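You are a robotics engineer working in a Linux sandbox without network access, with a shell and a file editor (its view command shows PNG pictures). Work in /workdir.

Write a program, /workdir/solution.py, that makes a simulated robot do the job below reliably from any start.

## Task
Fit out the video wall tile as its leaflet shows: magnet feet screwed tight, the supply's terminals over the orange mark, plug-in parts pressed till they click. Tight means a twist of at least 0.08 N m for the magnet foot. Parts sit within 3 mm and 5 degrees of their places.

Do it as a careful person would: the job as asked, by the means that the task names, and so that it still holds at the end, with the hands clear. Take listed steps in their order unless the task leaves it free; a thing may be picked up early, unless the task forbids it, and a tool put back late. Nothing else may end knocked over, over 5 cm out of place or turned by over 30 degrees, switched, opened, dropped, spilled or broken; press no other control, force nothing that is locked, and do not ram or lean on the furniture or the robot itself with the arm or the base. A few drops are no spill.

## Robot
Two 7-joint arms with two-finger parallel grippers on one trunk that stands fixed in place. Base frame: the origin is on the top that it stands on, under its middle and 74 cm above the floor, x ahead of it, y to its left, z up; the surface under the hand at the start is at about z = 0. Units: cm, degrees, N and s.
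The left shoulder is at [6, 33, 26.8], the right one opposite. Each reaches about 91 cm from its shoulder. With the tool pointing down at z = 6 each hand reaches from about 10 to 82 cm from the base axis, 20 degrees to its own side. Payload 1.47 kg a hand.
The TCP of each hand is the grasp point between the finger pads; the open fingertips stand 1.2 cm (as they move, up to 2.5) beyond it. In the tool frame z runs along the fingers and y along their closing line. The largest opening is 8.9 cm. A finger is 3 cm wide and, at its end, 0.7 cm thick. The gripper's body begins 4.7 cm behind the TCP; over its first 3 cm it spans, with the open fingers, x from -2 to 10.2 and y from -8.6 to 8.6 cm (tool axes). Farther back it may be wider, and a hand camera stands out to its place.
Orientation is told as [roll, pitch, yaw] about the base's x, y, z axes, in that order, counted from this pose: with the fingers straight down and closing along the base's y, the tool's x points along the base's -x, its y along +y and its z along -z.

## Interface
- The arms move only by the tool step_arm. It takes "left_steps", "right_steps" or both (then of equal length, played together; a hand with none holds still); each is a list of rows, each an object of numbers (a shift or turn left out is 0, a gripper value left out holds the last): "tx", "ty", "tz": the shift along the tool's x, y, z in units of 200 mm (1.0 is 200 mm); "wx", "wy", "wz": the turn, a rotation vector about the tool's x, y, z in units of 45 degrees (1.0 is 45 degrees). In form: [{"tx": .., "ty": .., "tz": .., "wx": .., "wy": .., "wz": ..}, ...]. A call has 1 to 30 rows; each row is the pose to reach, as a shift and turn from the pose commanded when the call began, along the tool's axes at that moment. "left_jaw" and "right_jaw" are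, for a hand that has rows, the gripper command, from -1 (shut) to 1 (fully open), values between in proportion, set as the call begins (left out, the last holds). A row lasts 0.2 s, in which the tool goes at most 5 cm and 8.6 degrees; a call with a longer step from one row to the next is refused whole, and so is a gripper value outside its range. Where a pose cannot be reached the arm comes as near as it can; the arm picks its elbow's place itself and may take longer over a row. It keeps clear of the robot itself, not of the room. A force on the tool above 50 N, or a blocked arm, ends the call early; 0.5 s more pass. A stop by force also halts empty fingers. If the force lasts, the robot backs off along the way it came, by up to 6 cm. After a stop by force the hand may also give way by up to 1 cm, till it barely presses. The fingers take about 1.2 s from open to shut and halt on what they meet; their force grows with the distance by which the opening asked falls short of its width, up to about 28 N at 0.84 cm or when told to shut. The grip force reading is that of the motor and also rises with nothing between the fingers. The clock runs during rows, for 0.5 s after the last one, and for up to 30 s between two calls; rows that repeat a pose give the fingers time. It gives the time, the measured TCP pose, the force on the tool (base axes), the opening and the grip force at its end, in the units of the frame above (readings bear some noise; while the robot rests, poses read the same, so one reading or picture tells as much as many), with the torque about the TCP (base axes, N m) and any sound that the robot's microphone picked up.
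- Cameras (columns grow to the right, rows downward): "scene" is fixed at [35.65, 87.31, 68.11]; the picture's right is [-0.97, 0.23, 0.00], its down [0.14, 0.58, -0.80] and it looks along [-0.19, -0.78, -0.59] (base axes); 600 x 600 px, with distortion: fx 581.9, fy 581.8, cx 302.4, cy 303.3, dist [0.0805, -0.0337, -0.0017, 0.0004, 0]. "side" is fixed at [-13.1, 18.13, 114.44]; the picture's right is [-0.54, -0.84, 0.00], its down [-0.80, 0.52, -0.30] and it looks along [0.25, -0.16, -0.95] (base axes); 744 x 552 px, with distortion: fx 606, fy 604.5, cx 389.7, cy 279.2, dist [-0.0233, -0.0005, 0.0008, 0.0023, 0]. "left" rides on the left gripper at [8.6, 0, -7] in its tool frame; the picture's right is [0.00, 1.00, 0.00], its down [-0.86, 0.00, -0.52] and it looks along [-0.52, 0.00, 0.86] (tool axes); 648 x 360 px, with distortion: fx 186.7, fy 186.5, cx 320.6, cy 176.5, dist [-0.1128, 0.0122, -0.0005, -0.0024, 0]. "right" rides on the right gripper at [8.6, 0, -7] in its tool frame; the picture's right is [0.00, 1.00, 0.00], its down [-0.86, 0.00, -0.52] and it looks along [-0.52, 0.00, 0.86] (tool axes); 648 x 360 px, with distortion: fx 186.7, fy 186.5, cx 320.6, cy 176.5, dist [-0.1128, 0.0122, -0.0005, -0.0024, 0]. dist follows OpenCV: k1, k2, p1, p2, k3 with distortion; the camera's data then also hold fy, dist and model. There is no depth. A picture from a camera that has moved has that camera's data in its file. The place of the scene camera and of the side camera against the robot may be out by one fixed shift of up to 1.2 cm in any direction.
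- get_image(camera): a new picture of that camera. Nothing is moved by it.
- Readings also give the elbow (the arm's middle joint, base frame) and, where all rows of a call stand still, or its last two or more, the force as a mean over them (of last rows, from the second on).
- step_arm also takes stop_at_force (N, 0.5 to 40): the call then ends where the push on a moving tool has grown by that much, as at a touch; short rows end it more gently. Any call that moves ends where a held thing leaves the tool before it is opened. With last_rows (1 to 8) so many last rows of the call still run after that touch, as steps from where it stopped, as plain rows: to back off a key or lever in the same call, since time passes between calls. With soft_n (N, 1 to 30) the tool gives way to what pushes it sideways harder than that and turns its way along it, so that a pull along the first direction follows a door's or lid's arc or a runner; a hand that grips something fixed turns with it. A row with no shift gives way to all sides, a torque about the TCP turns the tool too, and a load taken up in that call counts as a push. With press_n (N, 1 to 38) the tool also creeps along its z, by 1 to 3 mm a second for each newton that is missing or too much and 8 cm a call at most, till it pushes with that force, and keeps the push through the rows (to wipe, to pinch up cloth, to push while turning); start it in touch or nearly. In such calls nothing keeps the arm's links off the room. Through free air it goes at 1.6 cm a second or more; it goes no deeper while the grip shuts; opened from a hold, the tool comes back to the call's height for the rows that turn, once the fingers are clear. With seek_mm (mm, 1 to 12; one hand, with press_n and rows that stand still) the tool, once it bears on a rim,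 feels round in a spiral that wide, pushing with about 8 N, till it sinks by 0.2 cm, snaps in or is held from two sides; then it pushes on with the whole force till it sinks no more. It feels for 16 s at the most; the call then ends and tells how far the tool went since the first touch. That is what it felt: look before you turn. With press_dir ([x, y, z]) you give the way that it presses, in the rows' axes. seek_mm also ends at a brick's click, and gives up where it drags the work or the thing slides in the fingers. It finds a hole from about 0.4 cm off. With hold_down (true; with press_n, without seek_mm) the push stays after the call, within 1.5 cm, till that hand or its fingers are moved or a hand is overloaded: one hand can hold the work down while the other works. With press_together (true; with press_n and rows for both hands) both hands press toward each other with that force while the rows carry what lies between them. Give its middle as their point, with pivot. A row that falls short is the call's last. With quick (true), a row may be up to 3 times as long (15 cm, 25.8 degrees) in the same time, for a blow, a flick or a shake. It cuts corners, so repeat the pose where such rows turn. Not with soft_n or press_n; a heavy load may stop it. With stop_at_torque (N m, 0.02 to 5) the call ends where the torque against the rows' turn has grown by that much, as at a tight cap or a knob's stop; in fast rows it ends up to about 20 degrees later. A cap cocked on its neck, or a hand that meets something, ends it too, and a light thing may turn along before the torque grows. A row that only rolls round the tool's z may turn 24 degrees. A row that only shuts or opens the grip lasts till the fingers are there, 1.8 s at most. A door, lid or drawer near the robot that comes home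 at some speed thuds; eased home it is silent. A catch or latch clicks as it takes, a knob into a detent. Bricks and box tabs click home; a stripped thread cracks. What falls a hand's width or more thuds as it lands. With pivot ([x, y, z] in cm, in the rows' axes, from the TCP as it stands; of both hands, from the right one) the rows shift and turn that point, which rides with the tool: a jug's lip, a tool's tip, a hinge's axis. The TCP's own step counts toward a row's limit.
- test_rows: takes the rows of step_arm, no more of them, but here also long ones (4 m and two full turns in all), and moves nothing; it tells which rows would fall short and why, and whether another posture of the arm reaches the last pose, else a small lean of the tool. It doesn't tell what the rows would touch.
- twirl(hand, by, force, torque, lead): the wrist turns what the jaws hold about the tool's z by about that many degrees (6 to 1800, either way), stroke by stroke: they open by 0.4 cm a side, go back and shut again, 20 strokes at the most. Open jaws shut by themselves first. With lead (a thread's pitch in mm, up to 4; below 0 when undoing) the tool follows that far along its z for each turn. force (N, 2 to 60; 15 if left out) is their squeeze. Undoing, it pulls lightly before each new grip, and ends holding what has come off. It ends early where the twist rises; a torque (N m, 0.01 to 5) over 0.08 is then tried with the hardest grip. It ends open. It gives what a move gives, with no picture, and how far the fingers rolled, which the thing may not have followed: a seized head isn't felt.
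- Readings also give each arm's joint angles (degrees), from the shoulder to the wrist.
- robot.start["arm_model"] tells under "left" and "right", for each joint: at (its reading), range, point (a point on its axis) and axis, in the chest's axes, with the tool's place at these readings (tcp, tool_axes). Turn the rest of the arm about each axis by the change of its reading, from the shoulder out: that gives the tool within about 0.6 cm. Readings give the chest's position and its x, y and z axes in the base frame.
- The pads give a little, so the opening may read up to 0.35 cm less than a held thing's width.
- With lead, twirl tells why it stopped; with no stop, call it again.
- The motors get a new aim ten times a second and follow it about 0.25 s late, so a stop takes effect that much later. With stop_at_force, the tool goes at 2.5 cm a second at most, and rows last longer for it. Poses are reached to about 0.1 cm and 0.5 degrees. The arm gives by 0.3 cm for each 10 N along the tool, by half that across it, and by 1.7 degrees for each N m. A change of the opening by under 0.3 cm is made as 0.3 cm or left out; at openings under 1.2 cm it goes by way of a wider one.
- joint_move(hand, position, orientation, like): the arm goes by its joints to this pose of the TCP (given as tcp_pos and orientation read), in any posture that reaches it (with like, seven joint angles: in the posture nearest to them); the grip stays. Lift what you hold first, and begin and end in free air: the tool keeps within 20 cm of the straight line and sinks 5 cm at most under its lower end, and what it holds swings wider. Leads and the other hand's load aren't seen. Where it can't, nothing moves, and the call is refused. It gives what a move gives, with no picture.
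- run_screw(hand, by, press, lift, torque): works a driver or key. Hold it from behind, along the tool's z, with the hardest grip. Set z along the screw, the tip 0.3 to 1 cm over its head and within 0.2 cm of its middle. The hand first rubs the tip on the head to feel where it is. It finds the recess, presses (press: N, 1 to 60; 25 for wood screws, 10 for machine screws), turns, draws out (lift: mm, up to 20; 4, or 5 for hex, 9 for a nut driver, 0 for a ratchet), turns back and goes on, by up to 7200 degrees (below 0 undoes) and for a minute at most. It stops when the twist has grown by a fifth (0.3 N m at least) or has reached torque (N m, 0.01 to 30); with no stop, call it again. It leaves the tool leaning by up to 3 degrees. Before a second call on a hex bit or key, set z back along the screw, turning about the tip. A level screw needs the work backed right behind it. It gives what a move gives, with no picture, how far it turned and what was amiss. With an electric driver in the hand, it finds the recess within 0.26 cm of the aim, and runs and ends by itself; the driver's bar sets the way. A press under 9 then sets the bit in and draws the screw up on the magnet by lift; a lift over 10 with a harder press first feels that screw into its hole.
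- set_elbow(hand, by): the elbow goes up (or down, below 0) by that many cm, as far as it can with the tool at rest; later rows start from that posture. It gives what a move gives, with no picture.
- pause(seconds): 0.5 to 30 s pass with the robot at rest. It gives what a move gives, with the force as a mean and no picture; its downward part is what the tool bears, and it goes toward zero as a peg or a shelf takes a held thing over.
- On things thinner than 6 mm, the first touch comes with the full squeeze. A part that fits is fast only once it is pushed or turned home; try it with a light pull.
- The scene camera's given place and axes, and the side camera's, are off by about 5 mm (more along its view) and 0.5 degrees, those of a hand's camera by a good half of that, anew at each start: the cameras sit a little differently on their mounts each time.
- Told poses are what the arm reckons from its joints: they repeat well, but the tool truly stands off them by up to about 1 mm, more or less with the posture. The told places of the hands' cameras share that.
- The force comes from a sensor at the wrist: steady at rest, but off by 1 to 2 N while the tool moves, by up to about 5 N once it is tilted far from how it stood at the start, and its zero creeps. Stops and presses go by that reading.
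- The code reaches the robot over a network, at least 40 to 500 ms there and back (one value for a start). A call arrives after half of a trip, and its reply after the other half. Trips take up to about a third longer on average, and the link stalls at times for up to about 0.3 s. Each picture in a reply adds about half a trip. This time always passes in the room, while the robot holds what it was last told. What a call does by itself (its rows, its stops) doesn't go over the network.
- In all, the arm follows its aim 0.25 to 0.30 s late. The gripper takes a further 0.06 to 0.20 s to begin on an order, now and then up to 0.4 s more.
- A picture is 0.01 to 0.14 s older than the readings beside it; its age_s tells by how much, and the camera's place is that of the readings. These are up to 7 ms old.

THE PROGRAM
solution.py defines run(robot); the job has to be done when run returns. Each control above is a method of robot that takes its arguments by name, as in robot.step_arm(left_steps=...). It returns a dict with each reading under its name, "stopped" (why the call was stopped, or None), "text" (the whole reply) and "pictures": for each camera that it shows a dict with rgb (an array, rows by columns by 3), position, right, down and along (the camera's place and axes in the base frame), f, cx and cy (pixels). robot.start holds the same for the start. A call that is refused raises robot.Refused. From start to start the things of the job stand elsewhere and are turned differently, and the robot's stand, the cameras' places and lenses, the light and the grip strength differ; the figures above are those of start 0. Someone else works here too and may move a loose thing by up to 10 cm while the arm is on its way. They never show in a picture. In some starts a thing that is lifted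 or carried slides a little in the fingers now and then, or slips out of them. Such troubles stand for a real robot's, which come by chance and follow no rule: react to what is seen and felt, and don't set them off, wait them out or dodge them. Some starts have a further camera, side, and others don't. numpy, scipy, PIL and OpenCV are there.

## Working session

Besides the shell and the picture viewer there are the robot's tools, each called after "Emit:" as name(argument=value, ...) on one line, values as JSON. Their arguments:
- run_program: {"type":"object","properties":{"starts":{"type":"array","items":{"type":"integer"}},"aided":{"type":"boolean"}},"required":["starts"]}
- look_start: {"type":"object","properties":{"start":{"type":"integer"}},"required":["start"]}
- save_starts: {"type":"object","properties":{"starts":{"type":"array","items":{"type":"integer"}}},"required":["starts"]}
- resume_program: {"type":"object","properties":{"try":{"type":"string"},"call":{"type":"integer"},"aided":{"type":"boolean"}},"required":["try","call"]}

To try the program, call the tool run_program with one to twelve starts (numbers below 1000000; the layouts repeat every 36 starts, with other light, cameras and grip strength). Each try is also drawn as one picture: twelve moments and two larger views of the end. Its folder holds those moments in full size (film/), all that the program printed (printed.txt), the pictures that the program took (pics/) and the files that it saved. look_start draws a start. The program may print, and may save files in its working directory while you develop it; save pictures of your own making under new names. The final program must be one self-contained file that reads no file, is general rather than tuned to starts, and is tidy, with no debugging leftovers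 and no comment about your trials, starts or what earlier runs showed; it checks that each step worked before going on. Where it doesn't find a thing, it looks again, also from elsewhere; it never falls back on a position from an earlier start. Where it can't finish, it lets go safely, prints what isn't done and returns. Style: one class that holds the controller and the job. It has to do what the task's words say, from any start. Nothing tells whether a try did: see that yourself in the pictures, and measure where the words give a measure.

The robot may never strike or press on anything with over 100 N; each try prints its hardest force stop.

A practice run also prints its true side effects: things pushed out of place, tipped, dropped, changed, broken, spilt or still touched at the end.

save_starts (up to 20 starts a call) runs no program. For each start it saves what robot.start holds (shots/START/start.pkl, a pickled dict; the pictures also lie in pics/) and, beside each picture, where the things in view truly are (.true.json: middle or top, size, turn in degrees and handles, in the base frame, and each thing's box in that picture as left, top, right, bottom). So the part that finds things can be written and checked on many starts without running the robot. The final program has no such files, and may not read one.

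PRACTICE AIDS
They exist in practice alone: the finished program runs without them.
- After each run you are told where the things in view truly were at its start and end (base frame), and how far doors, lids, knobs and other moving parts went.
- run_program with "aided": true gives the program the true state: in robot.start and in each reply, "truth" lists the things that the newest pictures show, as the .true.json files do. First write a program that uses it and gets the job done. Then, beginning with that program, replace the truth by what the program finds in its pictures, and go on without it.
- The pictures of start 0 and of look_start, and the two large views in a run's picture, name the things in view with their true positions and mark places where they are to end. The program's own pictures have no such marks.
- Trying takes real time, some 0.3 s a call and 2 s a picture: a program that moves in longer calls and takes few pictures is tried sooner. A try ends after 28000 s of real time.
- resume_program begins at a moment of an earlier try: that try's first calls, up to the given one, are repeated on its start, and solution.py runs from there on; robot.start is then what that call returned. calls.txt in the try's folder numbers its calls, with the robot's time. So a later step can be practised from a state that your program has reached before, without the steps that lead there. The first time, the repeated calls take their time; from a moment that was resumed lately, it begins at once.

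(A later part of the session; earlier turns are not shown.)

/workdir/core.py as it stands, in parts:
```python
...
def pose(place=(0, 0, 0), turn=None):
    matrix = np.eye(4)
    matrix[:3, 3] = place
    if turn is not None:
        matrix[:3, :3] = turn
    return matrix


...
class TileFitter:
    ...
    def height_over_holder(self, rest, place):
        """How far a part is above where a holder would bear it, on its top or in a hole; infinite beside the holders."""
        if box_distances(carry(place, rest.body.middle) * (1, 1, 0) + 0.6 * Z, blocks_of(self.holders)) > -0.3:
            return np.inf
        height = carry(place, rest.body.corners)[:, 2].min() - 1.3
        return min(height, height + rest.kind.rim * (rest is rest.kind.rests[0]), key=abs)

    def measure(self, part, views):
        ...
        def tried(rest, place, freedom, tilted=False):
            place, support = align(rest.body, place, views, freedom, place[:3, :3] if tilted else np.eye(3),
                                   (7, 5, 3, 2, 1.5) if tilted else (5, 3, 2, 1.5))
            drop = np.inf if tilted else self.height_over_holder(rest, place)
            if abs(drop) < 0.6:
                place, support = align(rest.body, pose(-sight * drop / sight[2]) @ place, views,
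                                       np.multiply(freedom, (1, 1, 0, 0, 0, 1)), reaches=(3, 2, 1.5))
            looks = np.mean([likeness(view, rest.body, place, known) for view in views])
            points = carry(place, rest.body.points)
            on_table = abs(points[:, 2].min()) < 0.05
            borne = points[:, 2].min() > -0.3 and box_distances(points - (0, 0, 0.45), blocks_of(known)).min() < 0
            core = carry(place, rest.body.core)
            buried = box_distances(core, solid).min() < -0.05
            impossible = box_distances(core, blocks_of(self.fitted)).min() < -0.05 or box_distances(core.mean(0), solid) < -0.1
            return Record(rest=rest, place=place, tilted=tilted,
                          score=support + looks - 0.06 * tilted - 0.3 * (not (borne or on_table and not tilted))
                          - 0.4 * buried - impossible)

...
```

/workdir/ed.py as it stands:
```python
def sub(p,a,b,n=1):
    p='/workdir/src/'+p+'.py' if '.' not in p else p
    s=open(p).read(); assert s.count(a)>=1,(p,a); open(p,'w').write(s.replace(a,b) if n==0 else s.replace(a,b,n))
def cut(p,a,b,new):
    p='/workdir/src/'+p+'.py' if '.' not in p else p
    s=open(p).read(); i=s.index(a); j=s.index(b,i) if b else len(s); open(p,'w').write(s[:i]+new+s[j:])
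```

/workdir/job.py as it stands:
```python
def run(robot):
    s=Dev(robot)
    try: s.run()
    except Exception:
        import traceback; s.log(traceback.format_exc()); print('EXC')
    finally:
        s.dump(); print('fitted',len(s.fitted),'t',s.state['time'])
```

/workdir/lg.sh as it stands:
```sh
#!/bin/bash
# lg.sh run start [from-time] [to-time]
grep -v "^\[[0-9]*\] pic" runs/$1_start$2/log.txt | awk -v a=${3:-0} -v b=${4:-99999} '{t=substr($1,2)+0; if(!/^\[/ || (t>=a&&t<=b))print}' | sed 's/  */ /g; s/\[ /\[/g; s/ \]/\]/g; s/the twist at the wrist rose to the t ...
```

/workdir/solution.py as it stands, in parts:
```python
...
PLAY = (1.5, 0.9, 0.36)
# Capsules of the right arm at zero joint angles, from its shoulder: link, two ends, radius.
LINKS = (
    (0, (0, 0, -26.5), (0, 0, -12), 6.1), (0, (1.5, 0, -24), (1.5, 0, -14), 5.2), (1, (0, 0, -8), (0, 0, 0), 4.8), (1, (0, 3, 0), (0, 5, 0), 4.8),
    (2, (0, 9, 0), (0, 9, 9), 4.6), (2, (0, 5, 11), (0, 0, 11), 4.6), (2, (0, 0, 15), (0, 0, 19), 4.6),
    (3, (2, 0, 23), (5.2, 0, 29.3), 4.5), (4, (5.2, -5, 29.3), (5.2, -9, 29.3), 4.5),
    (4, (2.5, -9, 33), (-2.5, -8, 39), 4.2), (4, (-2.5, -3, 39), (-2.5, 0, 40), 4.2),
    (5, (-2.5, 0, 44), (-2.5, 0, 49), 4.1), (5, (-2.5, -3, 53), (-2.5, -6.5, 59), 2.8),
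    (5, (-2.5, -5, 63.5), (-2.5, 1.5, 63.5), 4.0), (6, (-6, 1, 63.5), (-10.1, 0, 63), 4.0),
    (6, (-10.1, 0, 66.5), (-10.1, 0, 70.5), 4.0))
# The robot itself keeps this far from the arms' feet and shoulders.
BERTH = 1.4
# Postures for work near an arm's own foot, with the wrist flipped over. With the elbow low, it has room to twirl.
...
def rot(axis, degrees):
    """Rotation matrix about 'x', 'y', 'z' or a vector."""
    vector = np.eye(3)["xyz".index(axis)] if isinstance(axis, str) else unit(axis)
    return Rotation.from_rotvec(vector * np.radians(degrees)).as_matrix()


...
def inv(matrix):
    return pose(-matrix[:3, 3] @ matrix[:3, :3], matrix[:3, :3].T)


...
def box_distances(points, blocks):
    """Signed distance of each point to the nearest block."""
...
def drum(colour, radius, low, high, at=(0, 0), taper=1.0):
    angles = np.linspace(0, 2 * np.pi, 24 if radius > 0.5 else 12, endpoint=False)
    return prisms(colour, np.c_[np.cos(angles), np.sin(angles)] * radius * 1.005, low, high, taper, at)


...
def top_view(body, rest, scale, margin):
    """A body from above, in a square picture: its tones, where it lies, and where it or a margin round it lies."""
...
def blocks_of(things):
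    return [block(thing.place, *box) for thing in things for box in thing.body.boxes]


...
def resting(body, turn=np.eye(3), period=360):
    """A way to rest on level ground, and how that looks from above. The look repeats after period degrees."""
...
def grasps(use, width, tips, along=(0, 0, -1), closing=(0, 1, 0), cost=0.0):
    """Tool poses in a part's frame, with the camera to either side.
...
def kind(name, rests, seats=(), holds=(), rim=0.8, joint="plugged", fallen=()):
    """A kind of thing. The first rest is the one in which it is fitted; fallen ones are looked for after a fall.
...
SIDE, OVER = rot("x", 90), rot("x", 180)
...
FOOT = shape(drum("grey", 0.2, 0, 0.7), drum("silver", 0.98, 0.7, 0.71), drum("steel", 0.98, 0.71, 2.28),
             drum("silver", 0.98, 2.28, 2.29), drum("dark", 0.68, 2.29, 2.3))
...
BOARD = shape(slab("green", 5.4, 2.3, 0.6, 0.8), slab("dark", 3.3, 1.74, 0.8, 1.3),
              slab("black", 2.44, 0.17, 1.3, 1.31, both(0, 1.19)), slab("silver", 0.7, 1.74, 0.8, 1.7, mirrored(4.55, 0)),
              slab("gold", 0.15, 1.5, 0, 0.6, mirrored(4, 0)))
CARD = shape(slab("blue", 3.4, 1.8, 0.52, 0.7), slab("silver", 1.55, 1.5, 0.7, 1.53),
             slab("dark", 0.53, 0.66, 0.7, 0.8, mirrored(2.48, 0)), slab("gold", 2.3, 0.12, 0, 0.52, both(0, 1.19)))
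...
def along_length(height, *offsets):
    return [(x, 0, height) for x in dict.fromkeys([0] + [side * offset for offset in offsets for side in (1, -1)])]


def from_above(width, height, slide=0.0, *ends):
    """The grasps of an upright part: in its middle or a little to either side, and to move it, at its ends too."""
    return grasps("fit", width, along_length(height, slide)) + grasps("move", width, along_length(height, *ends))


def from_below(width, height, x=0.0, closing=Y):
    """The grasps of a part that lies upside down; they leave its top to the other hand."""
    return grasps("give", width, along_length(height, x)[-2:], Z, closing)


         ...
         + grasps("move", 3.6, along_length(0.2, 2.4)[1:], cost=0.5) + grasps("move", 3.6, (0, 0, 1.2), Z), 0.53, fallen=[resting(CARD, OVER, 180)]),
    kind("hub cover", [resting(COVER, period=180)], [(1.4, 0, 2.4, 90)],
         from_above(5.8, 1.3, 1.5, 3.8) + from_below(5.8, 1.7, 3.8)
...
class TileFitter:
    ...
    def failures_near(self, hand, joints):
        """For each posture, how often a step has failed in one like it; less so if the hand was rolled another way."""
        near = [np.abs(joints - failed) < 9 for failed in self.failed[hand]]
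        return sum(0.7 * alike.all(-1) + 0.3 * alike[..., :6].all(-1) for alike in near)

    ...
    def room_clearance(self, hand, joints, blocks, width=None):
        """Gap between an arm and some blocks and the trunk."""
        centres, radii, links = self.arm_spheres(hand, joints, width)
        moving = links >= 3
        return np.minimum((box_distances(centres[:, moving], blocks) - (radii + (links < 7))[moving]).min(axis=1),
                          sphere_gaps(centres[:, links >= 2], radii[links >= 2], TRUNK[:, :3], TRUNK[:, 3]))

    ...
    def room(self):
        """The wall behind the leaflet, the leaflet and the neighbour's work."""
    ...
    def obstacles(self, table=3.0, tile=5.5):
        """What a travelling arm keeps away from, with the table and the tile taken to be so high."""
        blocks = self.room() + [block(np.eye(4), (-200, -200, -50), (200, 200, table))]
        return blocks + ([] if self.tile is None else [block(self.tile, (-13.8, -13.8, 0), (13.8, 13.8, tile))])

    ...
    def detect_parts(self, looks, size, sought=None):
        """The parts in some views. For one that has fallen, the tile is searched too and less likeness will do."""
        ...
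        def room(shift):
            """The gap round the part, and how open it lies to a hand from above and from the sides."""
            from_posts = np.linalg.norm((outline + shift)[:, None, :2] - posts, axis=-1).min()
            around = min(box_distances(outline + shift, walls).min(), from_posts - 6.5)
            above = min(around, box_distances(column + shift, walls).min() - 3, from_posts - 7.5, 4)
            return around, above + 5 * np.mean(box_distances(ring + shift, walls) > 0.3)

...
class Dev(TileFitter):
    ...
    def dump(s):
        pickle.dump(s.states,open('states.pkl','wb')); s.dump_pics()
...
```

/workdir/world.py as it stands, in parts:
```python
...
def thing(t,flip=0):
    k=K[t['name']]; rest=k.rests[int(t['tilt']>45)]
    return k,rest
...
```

```bash
cd /workdir && for x in "192 440 520" "194 100 200" "196 880 1060" "199 2015 2120" "237 1460 1530" "237 1760 1800" "192 2230 2330" "198 1840 1930"; do echo "== $x"; set -- $x; ./lg.sh 082 $1 $2 $3 | grep -v "road\|^\[[0-9]*\] --" | cut -c1-140; done
```

```text
== 192 440 520
[442] turned 2135.0 tight 
[442] at [-0.07 -0.02 -0.06]
[444] foot fitted
[462] measured 0 [19.39 33.09 1.19] [1.72 1.72 1.24] 0.0
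[467] refused right [19.39 33.09 9.68] [65.3 48.4 1.3 68. 22.3 75.3 -31.7] 155.34
[469] refused right [19.39 33.09 9.68] [71.92 48.73 0.65 67.17 11.15 69.95 45.97] 77.67
[471] refused right [19.39 33.09 9.68] [75.22 48.89 0.32 66.75 5.58 67.28 84.81] 38.84
[473] refused right [19.39 33.09 9.68] [76.88 48.98 0.16 66.54 2.79 65.94 104.23] 19.42
[473] no travel right True [78.53 49.06 -0. 66.34 0. 64.6 123.64]
[473] foot: there is no free way for the arm
[473] sidestep right 2.11 3.12
[487] measured 0 [19.4 33.09 1.13] [1.72 1.72 1.35] 0.0
[498] take right move 1.96 3.46 [0.05 0.] 0.69 0.71 1.94
[508] tipped 40.14 None
== 194 100 200
[120] measured 0 [18.77 30.46 1.15] [1.72 1.43 1.01] 0.0
[127] refused right [18.77 30.46 9.64] [66.4 28.5 3.1 103.4 31.4 48.5 -12.] 150.67
[130] refused right [18.77 30.46 9.64] [72.52 35.46 1.55 90.62 15.7 54.11 63.34] 75.34
[133] refused right [18.77 30.46 9.64] [75.57 38.95 0.78 84.23 7.85 56.92 101.] 37.67
[134] refused right [18.77 30.46 9.64] [77.1 40.69 0.39 81.03 3.92 58.33 119.84] 18.83
[134] no travel right True [78.63 42.43 0. 77.84 -0.01 59.73 138.67]
[134] foot: there is no free way for the arm
[134] sidestep right 1.63 3.63
[153] measured 0 [12.3 10.03 1.15] [1.47 1.31 0.92] 0.0
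[161] take right fit 1.96 3.46 [0.11 0.] 0.78 0.76 0.0
[172] tipped 40.44 None
[193] TRUE right [0.02 0.01 0.04] tilt 1 0.32
[193] in hand [-0. 0.] 1.14 0.74 0.75
[200] rim -0.01
== 196 880 1060
[888] measured 1 [5.02 19.09 0.98] [1.57 1.49 1.29] 90.0
[894] no travel left False [-157. -10.23 -0. 101.64 0. 88.6 -0.]
[916] refused left [-16.72 33.8 38.27] [49.01 -67.9 -1.5 133.5 -13.29 132.43 54.93] 64.69
[934] take right give 1.96 3.46 [0.19 1.09] 0.63 0.66 6.14
[948] LOST in step_arm [array([3.31, 18.98, 6.05]), array([-32.54, 49.47, 38.85])] None None
[948] foot: it slipped out of the fingers
[950] sidestep right 0.54 3.91
[969] traced [7.1 18.6 1. 1.53]
[969] foot: it had to be searched for
[981] measured 2 [6.32 19.1 1.15] [1.34 1.1 1.08] 180.0
[989] measured 2 [6.27 19.1 1.15] [1.41 1.16 1.03] 180.0
[1016] take right give 0.4 1.9 [0.15 0.] 0.8 0.54 1.61
[1028] no travel right False [167.55 86.34 -44.35 167.21 62.85 -35.43 67.67]
== 199 2015 2120
[2016] push [-0.6 -0.3 11.5] snap 0.12 [0.02 -0.02] 3
[2017] at [0.02 -0.02 -0.03]
[2020] locating pin fitted
[2029] measured 1 [25.3 15.68 0.62] [1.8 1.77 1.69] 90.0
[2029] shove right push [-10. 0. 0.] -15.1 [0. 0. -1.]
[2052] shoved [-9.61 -0.01 0.47]
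[2053] locating pin: the fingers had no room to take it
[2053] sidestep right 1.31 3.99
[2069] measured 1 [15.34 15.59 0.62] [0.01 0.01 0.01] 90.0
[2069] locating pin: it is not where it was thought to be
[2069] sidestep right 3.88 3.9
[2080] measured 0 [25.46 15.21 1.45] [0.19 0.18 0.16] 0.0
[2080] locating pin: it is not where it was thought to be
[2089] measured 1 [19.71 14.79 0.62] [1.82 1.66 1.53] 90.0
[2098] take right move 1.24 2.74 [0.19 0.24] 0.95 0.91 0.21
== 237 1460 1530
[1460] push [-3.9 -4.1 31.1] snap 0.13 [-0.05 -0.02] 8
[1461] at [-0.06 -0.04 -0.02]
[1464] power outlet fitted
[1474] measured 0 [40.8 24.8 1.36] [1.59 1.49 1.47] TILTED 5.35
[1478] measured 1 [40.88 25.3 1.94] [1.38 1.38 1.38] TILTED 97.8
[1478] side lock: the fingers had no room to take it
[1496] measured 1 [64.62 27.66 0.8] [1.72 1.38 1.37] 90.0
[1504] take left move 2.08 3.58 [0.1 0.4] 0.87 0.83 2.3
== 237 1760 1800
[1772] side lock: the fingers had no room to take it
[1782] measured 0 [40.8 24.86 1.54] [1.5 1.49 1.49] 0.0
[1788] take right fit 1.6 3.1 [0.06 0.97] 0.91 0.79 1.86
== 192 2230 2330
[2230] probe [0.06 -0.1] [0.06 -0.01] 0.16 0.18
[2241] probe [-0. 0.1] [0.02 0.13] 0.18 0.18
[2252] probe [-0.02 -0.1] [-0.04 0.01] 0.18 0.18
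[2263] probe [-0.18 -0.06] [-0.27 0.02] 0.2 0.22
[2274] probe [0.02 -0.12] [-0.02 0.01] 0.17 0.19
[2284] probe [-0.06 -0.12] [-0.09 0.01] 0.15 0.19
[2295] probe [-0.1 -0.1] [-0.08 -0.03] 0.19 0.2
[2296] side lock: it does not go into its socket
[2323] measured 0 [15.91 -6.3 1.04] [1.56 1.54 1.14] 0.0
== 198 1840 1930
[1840] probe [-0.06 -0.06] [0.05 0.03] -0.06 -0.05
[1848] probe [-0.12 -0.] [-0.02 0.03] -0.08 -0.03
[1856] probe [-0.12 -0.04] [-0.06 -0.01] -0.07 -0.07
[1866] probe [0.04 -0.08] [0.2 -0.] -0.08 -0.08
[1874] probe [0.1 -0.06] [0.19 -0.] -0.08 -0.08
[1882] probe [-0.16 0.02] [-0.11 0.13] -0.09 -0.08
[1889] probe [-0. -0.08] [0.11 -0.02] -0.11 -0.1
[1897] probe [-0.16 -0.02] [-0.1 -0.01] -0.1 -0.09
[1898] side lock: it does not go into its socket
[1926] measured 1 [16.14 -5.99 0.8] [1.67 1.38 1.35] 90.0
```

```bash
cd /workdir && cat > e7.py <<'EOF'
from ed import *
sub('h_find','drop = np.inf if tilted else self.height_over_holder(rest, place)','drop = self.height_over_holder(rest, place) if place[2, :3] @ rest.pose[2, :3] > 0.98 else np.inf')
EOF
python3 e7.py; cat build.py; cat src/b_vision.py
```

```text
import sys,glob,ast,re
src=''.join(open(f).read() for f in sorted(glob.glob('/workdir/src/*.py')))
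open('/workdir/core.py','w').write(src)
if len(sys.argv)>1: src+='\n'+open('/workdir/dev.py').read()+'\n'+open(sys.argv[1]).read()
else:
    drop=set()
    for n in ast.walk(ast.parse(src)):
        if isinstance(n,ast.Expr) and ast.unparse(n).startswith('self.note('): drop|=set(range(n.lineno,n.end_lineno+1))
    src=''.join(l for i,l in enumerate(src.splitlines(True),1) if i not in drop)
    src=re.sub(r'\n{4,}','\n\n\n',src); src=re.sub(r'\n{3,}(    # ---)',r'\n\n\1',src)
    assert 'note(' not in src
open('/workdir/solution.py','w').write(src)
compile(src,'solution.py','exec')


# ---------------------------------------------------------------------- shapes and how they look

def tone(rgb):
    """Two hue values that shade hardly changes, and brightness."""
    red, green, blue = np.moveaxis(np.asarray(rgb, np.float32), -1, 0)
    total = red + green + blue + 30
    return np.stack([3 * (red - green) / total, 1.5 * (red + green - 2 * blue) / total, np.sqrt(total / 400)], -1)


def is_table(tones):
    return (tones[..., 0] < -0.18) & (tones[..., 0] > -0.6) & (tones[..., 1] > -0.4) & (tones[..., 1] < 0.05)


PALETTE = dict(table=(100, 150, 148), white=(190, 192, 186), silver=(152, 157, 152), grey=(105, 105, 108),
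               steel=(80, 104, 104), dark=(68, 69, 69), black=(35, 36, 36), red=(186, 70, 64), orange=(210, 125, 62),
               yellow=(205, 168, 57), gold=(148, 128, 62), blue=(60, 100, 165), green=(45, 77, 56))
TONES = {name: tone(rgb) for name, rgb in PALETTE.items()}
LEVEL = 1.2


def prisms(colour, outline, low, high, taper, at):
    """Convex solids: an outline drawn up from low to high at each of some places."""
    return [(colour, np.c_[outline + place, np.full(len(outline), low)],
             np.c_[outline * taper + place, np.full(len(outline), high)]) for place in np.reshape(at, (-1, 2))]


def slab(colour, half_x, half_y, low, high, at=(0, 0)):
    return prisms(colour, np.array([(1, 1), (-1, 1), (-1, -1), (1, -1)]) * (half_x, half_y), low, high, 1, at)


def drum(colour, radius, low, high, at=(0, 0), taper=1.0):
    angles = np.linspace(0, 2 * np.pi, 24 if radius > 0.5 else 12, endpoint=False)
    return prisms(colour, np.c_[np.cos(angles), np.sin(angles)] * radius * 1.005, low, high, taper, at)


def mirrored(x, y):
    return sorted({(x, y), (-x, y), (x, -y), (-x, -y)})


def both(x, y):
    return (x, y), (x, -y)


def shape(*groups, spacing=0.3):
    """Faces and edge samples of a thing made of convex solids. Solids without a colour only hide others."""
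    solids = [solid for group in groups for solid in group]
    normals, offsets, starts, samples = [], [], [], []
    for index, (colour, lower, upper) in enumerate(solids):
        first, count = len(normals), len(lower)
        sides = unit(np.cross(np.roll(lower, -1, 0) - lower, upper - lower))
        normals += [*sides, (0, 0, -1), (0, 0, 1)]
        offsets += [*(sides * lower).sum(1), -lower[0, 2], upper[0, 2]]
        starts.append(first)
        for side in range(count if colour else 0):
            for start, end, face in ((lower[side], lower[(side + 1) % count], count),
                                     (upper[side], upper[(side + 1) % count], count + 1),
                                     (lower[side], upper[side], (side - 1) % count)):
                pieces = int(np.ceil(np.linalg.norm(end - start) / spacing - 0.2))
                samples += [(*(start + (end - start) * (piece + 0.5) / pieces), *(end - start) / pieces,
                             index, first + side, first + face) for piece in range(pieces)]
    samples, corners = np.reshape(samples, (-1, 9)), np.vstack([np.vstack(solid[1:]) for solid in solids])
    boxes = [(lower.min(0), upper.max(0)) for _, lower, upper in solids if upper[0, 2] > lower[0, 2] + 0.05]
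    low, high = max(boxes, key=lambda box: np.prod(box[1] - box[0]))
    core = low + (high - low) * np.array(list(itertools.product((0.25, 0.75), repeat=3)))
    return Record(normals=np.float32(normals), offsets=np.float32(offsets), starts=starts, corners=corners,
                  points=samples[:, :3], tangents=samples[:, 3:6], owners=samples[:, 6].astype(int),
                  faces=samples[:, 7:].astype(int), middle=(corners.min(0) + corners.max(0)) / 2,
                  radius=np.linalg.norm(np.ptp(corners, axis=0)) / 2, boxes=boxes, core=core,
                  tones=np.array([TONES.get(solid[0], (np.nan,) * 3) for solid in solids] + [(np.nan,) * 3]))


def around(body, point, radius):
    """A body of whose outlines only those near a point count."""
    near = np.linalg.norm(body.points - point, axis=1) < radius
    return Record(**{**vars(body), **{name: getattr(body, name)[near] for name in ("points", "tangents", "owners", "faces")}})


def cast(body, eye, points):
    """The first solid on each ray from the eye through a point (or -1), and how far along it is met (point = 1)."""
    room = body.offsets - body.normals @ np.float32(eye)
    slope = np.float32(points - eye) @ body.normals.T
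    slope[slope == 0] = 1e-9
    meets = room / slope
    enters = np.maximum.reduceat(np.where(slope < 0, meets, -np.inf), body.starts, axis=1)
    leaves = np.minimum.reduceat(np.where(slope > 0, meets, np.inf), body.starts, axis=1)
    enters[(enters > leaves) | (leaves < 0)] = np.inf
    depth = enters.min(axis=1)
    return np.where(np.isfinite(depth), enters.argmin(axis=1), -1), depth


def gripper_shape(width):
    """What hides things from the hand's own camera, in the tool frame."""
    tip, inner = tip_depth(width), width / 2
    return shape(slab(None, 1.55, 0.4, tip - 4, tip - 0.05, both(0, inner + 0.38)),
                 slab(None, 1.5, 0.4, tip - 4.4, tip - 0.7, both(0, inner + 1.05)),
                 slab(None, 1.8, 3.3, -7, tip - 3.7, both(0, inner + 3.4)), slab(None, 2.7, 5.6, -14, -4.4))


def top_view(body, rest, scale, margin):
    """A body from above, in a square picture: its tones, where it lies, and where it or a margin round it lies."""
    reach = int((np.linalg.norm(carry(rest, body.corners)[:, :2], axis=1).max() + margin) * scale) + 1
    fine = (np.arange(3 * (2 * reach + 1)) - 3 * reach - 1) / (3 * scale)
    points = np.stack([*np.meshgrid(fine, fine), np.zeros((len(fine),) * 2)], -1)
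    hit = np.array([cast(body, carry(inv(rest), (0, 0, 300)), carry(inv(rest), row))[0] for row in points])
    counts = (ndimage.distance_transform_edt(hit < 0) <= 3 * scale * margin) & ((hit < 0) | (body.tones[hit, 2] > 0))
    layers = np.dstack([np.nan_to_num(body.tones[hit]), body.tones[hit, 2] > 0, counts])
    return cv2.resize(np.float32(layers), (2 * reach + 1,) * 2, interpolation=cv2.INTER_AREA)


# ---------------------------------------------------------------------- pictures

def project(view, points):
    """Pixels of base-frame points."""
    local = (points - view.camera[:3, 3]) @ view.camera[:3, :3]
    x, y = np.moveaxis(local[..., :2] / np.maximum(local[..., 2:], 0.01), -1, 0).clip(-4, 4)
    k1, k2, p1, p2, k3 = view.lens
    square = x * x + y * y
    gain = 1 + square * (k1 + square * (k2 + square * k3))
    return np.stack([x * gain + 2 * p1 * x * y + p2 * (square + 2 * x * x),
                     y * gain + p1 * (square + 2 * y * y) + 2 * p2 * x * y], -1) * view.focal + view.centre


def sample(image, pixels):
    pixels = np.float32(pixels)
    return cv2.remap(image, pixels[..., 0], pixels[..., 1], cv2.INTER_LINEAR, borderMode=cv2.BORDER_REPLICATE)


def visible(view, points):
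    """Which points lie in the picture with no part of the robot or the leaflet before them."""
    pixels = project(view, points)
    shown = ((pixels > 5) & (pixels < view.size - 6)).all(-1)
    eye = view.camera[:3, 3]
    for body, place in view.screens:
        shown[shown] = cast(body, carry(inv(place), eye), carry(inv(place), points[shown]))[1] > 0.98
    sight, to_balls = np.float32(points[shown] - eye), np.float32(view.balls[:, :3] - eye)
    along = unit(sight).astype(np.float32) @ to_balls.T
    shown[shown] = ~(((to_balls ** 2).sum(1) - along ** 2 < view.balls[:, 3] ** 2) & (along > 0)
                     & (along < np.linalg.norm(sight, axis=1)[:, None])).any(1)
    return shown


def find_edges(view, body, place, reach):
    """Looks for the body's outlines in a picture, up to reach pixels to either side of where they should be."""
    eye = carry(inv(place), view.camera[:3, 3])
    normals = body.normals[body.faces]
    facing = (normals * (body.points - eye)[:, None]).sum(-1) < 0
    kept = np.flatnonzero(facing[:, 0] != facing[:, 1])
    kept = kept[visible(view, carry(place, body.points[kept]))]
    points, tangents = body.points[kept], body.tangents[kept]
    outward = unit(np.cross(tangents, points - eye)) * np.linalg.norm(points - eye, axis=1)[:, None] / view.focal[0]
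    outward *= np.sign((outward * normals[kept].sum(1)).sum(1))[:, None]
    inner, outer = cast(body, eye, points - outward)[0], cast(body, eye, points + outward)[0]
    clear = (inner == body.owners[kept]) & (body.tones[inner] != body.tones[outer]).any(1)
    clear &= (outer < 0) | np.isfinite(body.tones[outer, 0])
    if clear.sum() < 4:
        return None
    points, tangents, outward, inner, outer = (values[clear] for values in (points, tangents, outward, inner, outer))
    pixels = project(view, carry(place, points))
    along = (project(view, carry(place, points + 0.1 * tangents)) - pixels) * 10
    across = unit(along[:, ::-1] * (1, -1))
    across *= np.sign((across * (project(view, carry(place, points + outward)) - pixels)).sum(1))[:, None]
    steps = np.arange(-reach - 1.25, reach + 1.3, 0.5)
    profile = np.mean([sample(view.tones, (pixels + shift * along)[:, None] + across[:, None] * steps[:, None])
                       for shift in (-0.33, 0, 0.33)], axis=0)
    behind = sample(view.tones, (pixels + across * (reach + 1.5))[:, None])[:, 0]
    contrast = body.tones[inner] - np.where(outer[:, None] < 0, behind, body.tones[outer])
    slope = ((profile[:, :-3] - profile[:, 3:]) * unit(contrast)[:, None]).sum(-1)
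    steps = steps[:-3] + 0.75
    best = (slope * (1 - 0.3 * (steps / reach) ** 2))[:, 1:-1].argmax(1) + 1
    before, peak, after = (slope[np.arange(len(best)), best + shift] for shift in (-1, 0, 1))
    offset = steps[best] + np.clip(0.25 * (before - after) / np.minimum(before - 2 * peak + after, -1e-6), -0.5, 0.5)
    return Record(view=view, points=points, across=across, goal=(pixels * across).sum(1) + offset, offset=offset,
                  length=np.minimum(np.linalg.norm(along, axis=1), 5), owners=inner,
                  trust=np.clip((peak - 0.02) / 0.08, 0, 1) * (np.maximum(before, after) < 1.1 * peak))


def align(body, place, views, freedom, turned=np.eye(3), reaches=(4, 3, 2, 1.5)):
    """Moves a body till its outlines lie on the pictures' edges.

    freedom says how far it may shift along and turn about the axes `turned`. Returns the pose and the
    share of the outline that was found.
    """
    frame = pose(carry(place, body.middle), turned)
    scale = np.r_[freedom[:3], np.radians(freedom[3:])]
    amount, support = np.zeros(6), 0.0

    def moved(by):
        return frame @ twist(by * scale) @ inv(frame) @ place

    def misses(by):
        now = moved(by)
        return np.concatenate([(project(edge.view, carry(now, edge.points)) * edge.across).sum(1) - edge.goal
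                               for edge in edges])

    for reach in reaches:
        edges = [edge for edge in (find_edges(view, body, moved(amount), reach) for view in views) if edge]
        if not edges:
            return place, 0.0
        trust, length = (np.concatenate([getattr(edge, name) for edge in edges]) for name in ("trust", "length"))
        miss = misses(amount)
        jacobian = np.column_stack([(misses(amount + nudge) - miss) / 0.01 for nudge in 0.01 * np.eye(6)])
        for spread in (0.6 * reach, 0.4 * reach, 0.3 * reach, 0.3 * reach):
            weighted = jacobian.T * trust * length / (1 + (miss / spread) ** 2)
            change = -np.linalg.solve(weighted @ jacobian + np.eye(6), weighted @ miss + amount)
            amount, miss = amount + change, miss + jacobian @ change
        support = float(np.average(trust * (np.abs(miss) < 1), weights=length))
    return moved(amount), support


def backdrop(eye, known, points):
    """The tones that the table and the known things would show through some points, and how high they lie."""
    tones, depth = np.tile(TONES["table"], (len(points), 1)), np.full(len(points), np.inf)
    rays = unit(points - eye)
    for thing in known:
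        near = np.flatnonzero(np.linalg.norm(np.cross(rays, middle(thing) - eye), axis=1) < thing.body.radius)
        hit, met = cast(thing.body, carry(inv(thing.place), eye), carry(inv(thing.place), points[near]))
        front = (met < depth[near]) & (thing.body.tones[hit, 2] > 0)
        tones[near[front]], depth[near[front]] = thing.body.tones[hit[front]], met[front]
    return tones, np.where(np.isfinite(depth), eye[2] + (points[:, 2] - eye[2]) * np.minimum(depth, 9), 0)


def scan(view, known, centre, size, within=None):
    """A level square of a picture: how it differs from what the table and the known things alone would show."""
    eye, corner = view.camera[:3, 3], np.array(centre[:2]) - size / 2
    steps = (np.arange(5 * size) + 0.5) / 5
    points = np.stack([*np.meshgrid(corner[0] + steps, corner[1] + steps), np.full((5 * size,) * 2, LEVEL)], -1)
    coarse = points[2::5, 2::5].reshape(-1, 3)
    distance = np.linalg.norm(coarse - eye, axis=1)
    shown = (((eye[2] - LEVEL) / distance) ** 3 > 0.25) & visible(view, coarse) & (within is None or within(coarse))
    shown = cv2.resize(np.float32(shown).reshape(size, size), (5 * size,) * 2) > 0.7
    expected, surface = backdrop(eye, known, points.reshape(-1, 3))
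    expected = cv2.GaussianBlur(expected.reshape(points.shape), (0, 0), 0.8)
    return Record(view=view, corner=corner, size=size, expected=expected, surface=surface.reshape(shown.shape),
                  points=points, change=(sample(view.tones, project(view, points)) - expected) * shown[..., None])


def since(old, patch, added):
    """A scan in which only that counts which has turned up since an older picture from the same place.

    Over things known to have been added, it stays as it is.
    """
    pixels, square = project(old, patch.points), np.ones((3, 3), np.uint8)
    now, before = sample(patch.view.tones, project(patch.view, patch.points)), sample(old.tones, pixels)
    fresh = now - np.clip(now, sample(cv2.erode(old.tones, square), pixels), sample(cv2.dilate(old.tones, square), pixels))
    strange, was_strange = (cv2.GaussianBlur(np.linalg.norm(difference * (1, 1, 0.5), axis=-1), (0, 0), 1.2)
                            for difference in (patch.change, before - patch.expected))
    covered = backdrop(patch.view.camera[:3, 3], added, patch.points.reshape(-1, 3))[1].reshape(strange.shape) > 0
    inside, outside = (ndimage.binary_erosion(area, square, 3)[..., None] for area in (covered, ~covered))
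    return Record(**{**vars(patch), "expected": np.where(inside, patch.expected, before),
                     "change": patch.change * inside + fresh * outside * (strange > 0.6 * was_strange)[..., None]})


def search(patch, rest, least):
    """Places in a scan that look like a thing at rest, each with a score and with how much of the scan it explains."""
    eye, pad = patch.view.camera[:3, 3], len(rest.picture) // 2
    change, expected = (cv2.copyMakeBorder(
        cv2.resize(layer, (patch.size * rest.scale,) * 2, interpolation=cv2.INTER_AREA), *[pad] * 4, border)
        for layer, border in ((patch.change, cv2.BORDER_CONSTANT), (patch.expected, cv2.BORDER_REPLICATE)))
    mixed, energy = np.dstack([change, -(change * expected).sum(-1)]), (change ** 2).sum(-1)
    zoom = (eye[2] - LEVEL) / (eye[2] - rest.height - min(patch.surface[(5 * patch.size // 2,) * 2], 2.4))
    turned = np.array([cv2.warpAffine(rest.picture, cv2.getRotationMatrix2D((pad, pad), -yaw, zoom),
                                      rest.picture.shape[:2]) for yaw in rest.yaws])
    contrast = (turned[..., :3] ** 2).sum() / len(turned) + cv2.matchTemplate(
        np.dstack([expected, (expected ** 2).sum(-1)]),
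        (turned[..., :4] * turned[..., 3:4]).mean(0) * np.float32([-2, -2, -2, 1]), cv2.TM_CCORR)
    overlaps = [cv2.matchTemplate(mixed, layers[..., :4].copy(), cv2.TM_CCORR) for layers in turned]
    scores = [2 * overlap / (cv2.matchTemplate(energy + 0.004, layers[..., 4].copy(), cv2.TM_CCORR) + contrast)
              for overlap, layers in zip(overlaps, turned)]
    best, finds = np.max(scores, axis=0), []
    for row, column in np.argwhere((best == ndimage.maximum_filter(best, pad)) & (best > least)):
        turn = np.argmax([score[row, column] for score in scores])
        ground = patch.surface[row * 5 // rest.scale, column * 5 // rest.scale]
        point = np.r_[patch.corner + (np.array([column, row]) + 0.5) / rest.scale, LEVEL]
        point += (eye - point) * (ground + rest.height - LEVEL) / (eye[2] - LEVEL)
        finds.append(Record(kind=rest.kind, rest=rest, body=rest.body, view=patch.view, score=best[row, column],
                            gain=(2 * overlaps[turn] - contrast)[row, column] / rest.scale ** 2,
                            place=flat(*point[:2], ground, rest.yaws[turn]) @ rest.pose))
    return sorted(finds, key=lambda find: -find.score)


def middle(thing):
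    return carry(thing.place, thing.body.middle)


def blocks_of(things):
    return [block(thing.place, *box) for thing in things for box in thing.body.boxes]


def likeness(view, body, place, known):
    """How well a picture shows the body at a place, and not round it: 1 at best, 0 if it is hidden."""
    eye, centre = view.camera[:3, 3], carry(place, body.middle)
    facing = axes(np.cross(view.camera[:3, 1], centre - eye), centre - eye)
    steps = np.linspace(-1, 1, int(np.clip(14 * body.radius, 36, 64))) * (body.radius + 0.7)
    grid = centre + np.stack(np.meshgrid(steps, steps), -1) @ facing[:, :2].T
    points = grid.reshape(-1, 3)
    hit, depth = cast(body, carry(inv(place), eye), carry(inv(place), points))
    shown = visible(view, eye + (points - eye) * np.minimum(depth, 1)[:, None])
    away, nearest = ndimage.distance_transform_edt((hit < 0).reshape(grid.shape[:2]), steps[1] - steps[0],
                                                   return_indices=True)
    wanted = body.tones[hit.reshape(away.shape)[tuple(nearest)].ravel()]
    shown &= wanted[:, 2] > 0
    inside, around = shown & (hit >= 0), shown & (away.ravel() > 0.15) & (away.ravel() < 0.8)
    if inside.sum() < 0.35 * (hit >= 0).sum() or around.sum() < 10:
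        return 0.0
    seen, ground = sample(view.tones, project(view, grid)).reshape(-1, 3), backdrop(eye, known, points)[0]
    ground += np.median((seen - ground)[around], axis=0)
    seen, wanted = seen - ground, wanted - ground
    contrast = (wanted ** 2).sum(1)
    agreement = np.maximum(2 * (seen * wanted).sum(1) / ((seen ** 2).sum(1) + contrast + 1e-3), 0)
    weight = contrast / (contrast + 0.03) + 1e-6
    return float(np.average(agreement[inside], weights=weight[inside])
                 * (1 - np.average(agreement[around] ** 2, weights=weight[around])))
```

```bash
cd /workdir && python3 build.py && wc solution.py && awk 'length>125{print NR": "length}' solution.py | wc -l; awk 'length>128{print NR": "$0}' solution.py; python3 - <<'EOF'
import ast,re
s=open('/workdir/solution.py').read(); t=ast.parse(s)
names=[n.name for n in ast.walk(t) if isinstance(n,(ast.FunctionDef,ast.ClassDef))]
names+=[x.id for n in t.body if isinstance(n,ast.Assign) for tg in n.targets for x in ast.walk(tg) if isinstance(x,ast.Name)]
for n in names:
    if len(re.findall(r'\b'+n+r'\b',s))<2: print('unused',n)
for f in ast.walk(t):
    if isinstance(f,ast.FunctionDef):
        st={x.id for x in ast.walk(f) if isinstance(x,ast.Name) and isinstance(x.ctx,ast.Store)}|{a.arg for a in f.args.args}
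        ld={x.id for x in ast.walk(f) if isinstance(x,ast.Name) and isinstance(x.ctx,ast.Load)}
        if st-ld-{'_','self'}: print(f.name,st-ld-{'_','self'})
attrs=set(re.findall(r'self\.(\w+)',s))
for a in attrs:
    if len(re.findall(r'\b'+a+r'\b',s))<2: print('attr',a)
EOF
```

```text
  2114  15276 126700 solution.py
20
23:     (0, (0, 0, -26.5), (0, 0, -12), 6.1), (0, (1.5, 0, -24), (1.5, 0, -14), 5.2), (1, (0, 0, -8), (0, 0, 0), 4.8), (1, (0, 3, 0), (0, 5, 0), 4.8),
486:                   picture=top_view(body, place, scale, 0.6), yaws=np.arange(0, period or 1, 10 if length > 9 else 15 if length > 4 else 30))
642:          from_above(1.96, 1.1) + grasps("fit", 1.96, (0, 0, 1.45), cost=1.5) + from_below(0.4, 0.58) + grasps("give", 1.96, (0, -0.7, -0.35), -Y, X)
644:          + grasps("move", 1.6, [(0, 0.28, 1.5), (0, 0.52, 1.5)], -Y, Z, 1) + grasps("move", 1.96, (0, 0, 1.9), Z), 0.7, "screwed",
647:          from_above(4.6, 0.25, 1.5, 3.8) + grasps("move", 3.48, along_length(0.95, 4.55)[1:]) + from_below(4.6, 1.3, 3.6), 0.52, fallen=[resting(BOARD, OVER, 180)]),
650:          + grasps("move", 3.6, along_length(0.2, 2.4)[1:], cost=0.5) + grasps("move", 3.6, (0, 0, 1.2), Z), 0.53, fallen=[resting(CARD, OVER, 180)]),
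946:         lifted, reached = self.inverse(hand, np.vstack([pose((0, 0, up)) @ straight for up in (2, 6, 14)]), np.vstack([seeds] * 3))
unused __init__
```

```bash
cd /workdir && awk 'length>120' solution.py | wc -l; awk 'length>124{print FILENAME":"FNR": "$0}' src/*.py | grep -v "self.note(" | sed 's/src\///; s/  */ /g'
```

```text
50
a_head.py:23: (0, (0, 0, -26.5), (0, 0, -12), 6.1), (0, (1.5, 0, -24), (1.5, 0, -14), 5.2), (1, (0, 0, -8), (0, 0, 0), 4.8), (1, (0, 3, 0), (0, 5, 0), 4.8),
b_vision.py:77: return Record(**{**vars(body), **{name: getattr(body, name)[near] for name in ("points", "tangents", "owners", "faces")}})
c_things.py:13: picture=top_view(body, place, scale, 0.6), yaws=np.arange(0, period or 1, 10 if length > 9 else 15 if length > 4 else 30))
c_things.py:117: slab("white", 4.87, 8.08, 0, 1.3), drum("dark", 0.3, 1.3, 1.31, mirrored(2.7, 5.57) + mirrored(2.7, 0))), period=180)]),
c_things.py:169: from_above(1.96, 1.1) + grasps("fit", 1.96, (0, 0, 1.45), cost=1.5) + from_below(0.4, 0.58) + grasps("give", 1.96, (0, -0.7, -0.35), -Y, X)
c_things.py:171: + grasps("move", 1.6, [(0, 0.28, 1.5), (0, 0.52, 1.5)], -Y, Z, 1) + grasps("move", 1.96, (0, 0, 1.9), Z), 0.7, "screwed",
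c_things.py:174: from_above(4.6, 0.25, 1.5, 3.8) + grasps("move", 3.48, along_length(0.95, 4.55)[1:]) + from_below(4.6, 1.3, 3.6), 0.52, fallen=[resting(BOARD, OVER, 180)]),
c_things.py:177: + grasps("move", 3.6, along_length(0.2, 2.4)[1:], cost=0.5) + grasps("move", 3.6, (0, 0, 1.2), Z), 0.53, fallen=[resting(CARD, OVER, 180)]),
f_motion.py:246: lifted, reached = self.inverse(hand, np.vstack([pose((0, 0, up)) @ straight for up in (2, 6, 14)]), np.vstack([seeds] * 3))
f_motion.py:248: extra = start + share * (goal - start) + self.random.normal(size=(len(share), 7)) * (22, 18, 6, 18, 12, 16, 50) * spread
f_motion.py:310: turns = [rot(np.cross(place[:3, 2], axis), np.degrees(np.arccos(min(place[:3, 2] @ axis, 1)))) for axis in directions]
f_motion.py:311: tools = [pose(place[:3, 3] + 1.9 * (lean - leans[0]) * Z, turn @ place[:3, :3]) for lean, turn in zip(leans[1:], turns)]
g_look.py:21: return Record(hand=hand, joints=joints, other=other, tool=tool, camera=tool @ self.cameras[hand].mount, screens=screens,
h_find.py:75: finds = [thing for thing in sorted(self.loose, key=lambda thing: -thing.like) if thing is not part and thing.like > 0.5]
h_find.py:102: finds = [find for find in self.detect_parts(looks, 44, sought) if box_distances(middle(find), blocks_of(traced)) > 0]
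h_find.py:181: impossible = box_distances(core, blocks_of(self.fitted)).min() < -0.05 or box_distances(core.mean(0), solid) < -0.1
i_plan.py:31: + [self.hand_gaps(tools @ pose((0, 0, -up)), widths + play, tall) for up in (2, 4, 6) if tall]) for play in PLAY])
i_plan.py:97: room = np.minimum.reduce([box_distances(outlines + (0, 0, 0.3), self.room() + blocks_of(things)), reaches.min(0) - 10,
i_plan.py:113: walls = [(to_box, half) for to_box, half in blocks if inv(to_box)[2, 3] + np.abs(to_box[:3, 2]) @ half > floor + 0.3]
i_plan.py:153: return np.logical_and.accumulate(reached & (own > min(own[0], 1.5) - 0.05) & (np.abs(joints - joints[0]).max(1) < 60))
i_plan.py:168: pairs = [(pose(point, turn) @ pose(-part.in_hand[:3, 3]), take, extra + on_stud * (turn[2] @ part.in_hand[:3, 2] > 0.6))
k_fit.py:54: Rotation.from_matrix(turned[:3, :3] @ held[:3, :3].T).as_rotvec(degrees=True) @ across[:, 1], level_fit, turned_fit)
k_fit.py:143: key=lambda way: way.cost + max(85 - way.joints[3], 0) / 10 + 4 * self.failures_near(way.hand, way.joints)
k_fit.py:180: way = min(ways, key=lambda way: way.cost + 8 * abs((part.place @ way.pose)[:3, 1] @ getattr(part, "closing", Z)))
l_job.py:100: room = self.room_clearance(hand, joints, self.obstacles(0, 3.6) + blocks_of(self.holders + self.fitted + self.loose))
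```

```bash
cd /workdir && python3 build.py >/dev/null && python3 -c "
import ast;open('/tmp/before.txt','w').write(ast.dump(ast.parse(open('solution.py').read())))" && cat > e7.py <<'EOF'
from ed import *
cut('a_head','LINKS = (','# The robot itself keeps','''LINKS = (
    (0, (0, 0, -26.5), (0, 0, -12), 6.1), (0, (1.5, 0, -24), (1.5, 0, -14), 5.2),
    (1, (0, 0, -8), (0, 0, 0), 4.8), (1, (0, 3, 0), (0, 5, 0), 4.8),
    (2, (0, 9, 0), (0, 9, 9), 4.6), (2, (0, 5, 11), (0, 0, 11), 4.6), (2, (0, 0, 15), (0, 0, 19), 4.6),
    (3, (2, 0, 23), (5.2, 0, 29.3), 4.5), (4, (5.2, -5, 29.3), (5.2, -9, 29.3), 4.5),
    (4, (2.5, -9, 33), (-2.5, -8, 39), 4.2), (4, (-2.5, -3, 39), (-2.5, 0, 40), 4.2),
    (5, (-2.5, 0, 44), (-2.5, 0, 49), 4.1), (5, (-2.5, -3, 53), (-2.5, -6.5, 59), 2.8),
    (5, (-2.5, -5, 63.5), (-2.5, 1.5, 63.5), 4.0), (6, (-6, 1, 63.5), (-10.1, 0, 63), 4.0),
    (6, (-10.1, 0, 66.5), (-10.1, 0, 70.5), 4.0))
''')
sub('b_vision','''    return Record(**{**vars(body), **{name: getattr(body, name)[near] for name in ("points", "tangents", "owners", "faces")}})''',
'''    return Record(**{**vars(body), **{name: getattr(body, name)[near]
                                      for name in ("points", "tangents", "owners", "faces")}})''')
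sub('c_things','''top_view(body, place, scale, 0.6), yaws=''','''top_view(body, place, scale, 0.6),
                  yaws=''')
sub('c_things','''8.08, 0, 1.3), drum("dark"''','''8.08, 0, 1.3),
        drum("dark"''')
cut('c_things','''         from_above(1.96, 1.1) + grasps("fit"''','''    kind("hub cover"''','''         from_above(1.96, 1.1) + grasps("fit", 1.96, (0, 0, 1.45), cost=1.5) + from_below(0.4, 0.58)
         + grasps("give", 1.96, (0, -0.7, -0.35), -Y, X) + grasps("move", 1.96, (0, -0.7, 1.5), -Y, X)
         + grasps("move", 2.3, (0, -0.7, 1.15), -Y, Z) + grasps("move", 1.6, [(0, 0.28, 1.5), (0, 0.52, 1.5)], -Y, Z, 1)
         + grasps("move", 1.96, (0, 0, 1.9), Z),
         0.7, "screwed", [resting(FOOT, OVER, 0), resting(FOOT, rot("x", 42))]),
    kind("hub board", [resting(BOARD, period=180)], [(1.4, 0, 2.47, 90)],
         from_above(4.6, 0.25, 1.5, 3.8) + grasps("move", 3.48, along_length(0.95, 4.55)[1:])
         + from_below(4.6, 1.3, 3.6),
         0.52, fallen=[resting(BOARD, OVER, 180)]),
    kind("receiving card", [resting(CARD, period=180)], [(1.4, 0, 3.25, 90)],
         from_above(3.0, 0.82) + grasps("move", 6.8, (0, 0, 0.2), -Z, X) + from_below(6.8, 1.2, closing=X)
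         + grasps("move", 3.6, along_length(0.2, 2.4)[1:], cost=0.5) + grasps("move", 3.6, (0, 0, 1.2), Z),
         0.53, fallen=[resting(CARD, OVER, 180)]),
''')
sub('f_motion','''for up in (2, 6, 14)]), np.vstack([seeds] * 3))''','''for up in (2, 6, 14)]),
                                       np.vstack([seeds] * 3))''')
sub('f_motion','''        extra = start + share * (goal - start) + self.random.normal(size=(len(share), 7)) * (22, 18, 6, 18, 12, 16, 50) * spread''',
'''        extra = (start + share * (goal - start)
                 + self.random.normal(size=(len(share), 7)) * (22, 18, 6, 18, 12, 16, 50) * spread)''')
sub('f_motion','''place[:3, 2] @ axis, 1)))) for axis in directions]''','''place[:3, 2] @ axis, 1))))
                 for axis in directions]''')
sub('f_motion','''turn @ place[:3, :3]) for lean, turn in zip(leans[1:], turns)]''','''turn @ place[:3, :3])
                 for lean, turn in zip(leans[1:], turns)]''')
sub('g_look','''self.cameras[hand].mount, screens=screens,
                      balls''','''self.cameras[hand].mount,
                      screens=screens, balls''')
sub('h_find','''key=lambda thing: -thing.like) if thing is not part and thing.like > 0.5]''','''key=lambda thing: -thing.like)
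                 if thing is not part and thing.like > 0.5]''')
sub('h_find','''self.detect_parts(looks, 44, sought) if box_distances''','''self.detect_parts(looks, 44, sought)
                 if box_distances''')
sub('h_find','''impossible = box_distances(core, blocks_of(self.fitted)).min() < -0.05 or box_distances(core.mean(0), solid) < -0.1''',
'''impossible = (box_distances(core, blocks_of(self.fitted)).min() < -0.05
                          or box_distances(core.mean(0), solid) < -0.1)''')
sub('i_plan',''' if tall]) for play in PLAY])''',''' if tall])
            for play in PLAY])''')
sub('i_plan','''self.room() + blocks_of(things)), reaches.min(0) - 10,
                                  np.linalg''','''self.room() + blocks_of(things)),
                                  reaches.min(0) - 10,
                                  np.linalg''')
sub('i_plan','''for to_box, half in blocks if inv(to_box)''','''for to_box, half in blocks
                 if inv(to_box)''')
sub('i_plan','''min(own[0], 1.5) - 0.05) & (np.abs(joints''','''min(own[0], 1.5) - 0.05)
                                         & (np.abs(joints''')
sub('i_plan','''take, extra + on_stud''','''take,
                  extra + on_stud''')
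sub('k_fit','''/ 10 + 4 * self.failures_near(way.hand, way.joints)
                      + np''','''/ 10
                      + 4 * self.failures_near(way.hand, way.joints)
                      + np''')
sub('k_fit','''key=lambda way: way.cost + 8 * abs(''','''key=lambda way: way.cost
                      + 8 * abs(''')
sub('l_job','''self.room_clearance(hand, joints, self.obstacles(0, 3.6) + blocks_of''','''self.room_clearance(hand, joints,
                                   self.obstacles(0, 3.6) + blocks_of''')
EOF
python3 e7.py && python3 build.py && python3 -c "
import ast;print(open('/tmp/before.txt').read()==ast.dump(ast.parse(open('solution.py').read())))"; awk 'length>120{print FILENAME":"FNR": "$0}' src/*.py | grep -v "self.note(" | sed 's/src\///; s/  */ /g'
```

```text
True
b_vision.py:247: fresh = now - np.clip(now, sample(cv2.erode(old.tones, square), pixels), sample(cv2.dilate(old.tones, square), pixels))
c_things.py:110: slab("grey", 12.55, 0.2, 0, 3, mirrored(0, 12.35)), slab("silver", 0.55, 2, 0, 2.2, mirrored(13.2, 10.5)),
c_things.py:132: slab("black", 2.44, 0.17, 1.3, 1.31, both(0, 1.19)), slab("silver", 0.7, 1.74, 0.8, 1.7, mirrored(4.55, 0)),
f_motion.py:15: for centre in np.linspace(first, last, 2 + int(np.linalg.norm(np.subtract(first, last)) / 6))])
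f_motion.py:63: """Elbow-up joint angles for tool poses, and which are in reach. Near the arm's own foot the wrist flips over."""
f_motion.py:90: homes = self.postures(hand, [pose(arm.points[0] + (reach, 0, 12), rot("z", 180) @ DOWN) for reach in (34, 42)])[0]
f_motion.py:232: line = np.linspace(first, second, 3 + int(np.abs((second - first) * (1, 1, .5, .7, .4, .4, .2)).max() / 2.5))
f_motion.py:270: blocks = self.obstacles(0, 2.3) + [block(pose((0, 0, -1.1)), points.min(0), points.max(0)) for points in outlines]
f_motion.py:377: return ((self.send_home(other, home) or self.send_home(hand, self.homes[hand][0]) and self.send_home(other, home))
g_look.py:69: """Lets a camera that has hardly been used look at the table, so that it is calibrated before it guides a grasp."""
g_look.py:74: views += filter(None, [self.look_at((32, side * self.arms[hand].points[0, 1], 0), 30, [hand], views)])
g_look.py:94: cost += (not self.waits_at(OTHER[hand])) + (self.arm_clearance(hand, joints, self.homes[OTHER[hand]][0]) < 6)
h_find.py:78: [thing for thing in finds if thing.kind is made][:max(len(self.free_seats(made)) - (part.kind is made), 0)]]
h_find.py:92: find.place, support = align(find.body, find.place, [find.view], (1, 1, 0, 0, 0, 8), reaches=(8, 5, 3, 2, 1.5))
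h_find.py:94: ranked = sorted(self.holders + finds, key=lambda find: find.like - 0.2 * any(find is old for old in self.holders))
h_find.py:138: key=lambda find: np.linalg.norm((middle(find) - middle(thing))[:2]) - (4 if traced else 30) * find.like)
h_find.py:159: """How far a part is above where a holder would bear it, on its top or in a hole; infinite beside the holders."""
i_plan.py:40: own, room = np.min([(self.best_clearance(hand, joints, 4), self.room_clearance(hand, joints, self.room(), 4))
i_plan.py:49: cost += np.maximum(np.sign(self.arms[hand].axes[6, 2]) * low[:, 6], 0) / 80 + 4 * (np.abs(low[:, 4]) > 90)
i_plan.py:97: reaches = np.array([np.linalg.norm(outlines - arm.points[0] * (1, 1, 0), axis=-1) for arm in self.arms.values()])
i_plan.py:110: """Ways to move a part with the shut fingertips to where it has more room: from behind, or dragged by its top."""
i_plan.py:149: options.append(Record(way=way, place=place, shift=shifts[row.argmax()], cost=way.cost - 4 * row.max()))
i_plan.py:150: return sorted((option for option in options if option.cost < option.way.cost + 2), key=lambda option: option.cost)
k_fit.py:54: Rotation.from_matrix(turned[:3, :3] @ held[:3, :3].T).as_rotvec(degrees=True) @ across[:, 1], level_fit, turned_fit)
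k_fit.py:67: """Touches the socket's rim to learn how low the part hangs, then probes till it sinks in or the socket yields."""
k_fit.py:213: """Sets a held part into a seat and makes sure that it is fast there. A well-held foot is tried several times."""
l_job.py:86: now, then = self.clearance(hand, np.vstack([self.joints(hand), self.inverse(hand, back, [self.joints(hand)])[0]]),
```

```bash
cd /workdir && cp solution.py solution_clean2.py && python3 build.py job.py
```

```text
(no output)
```

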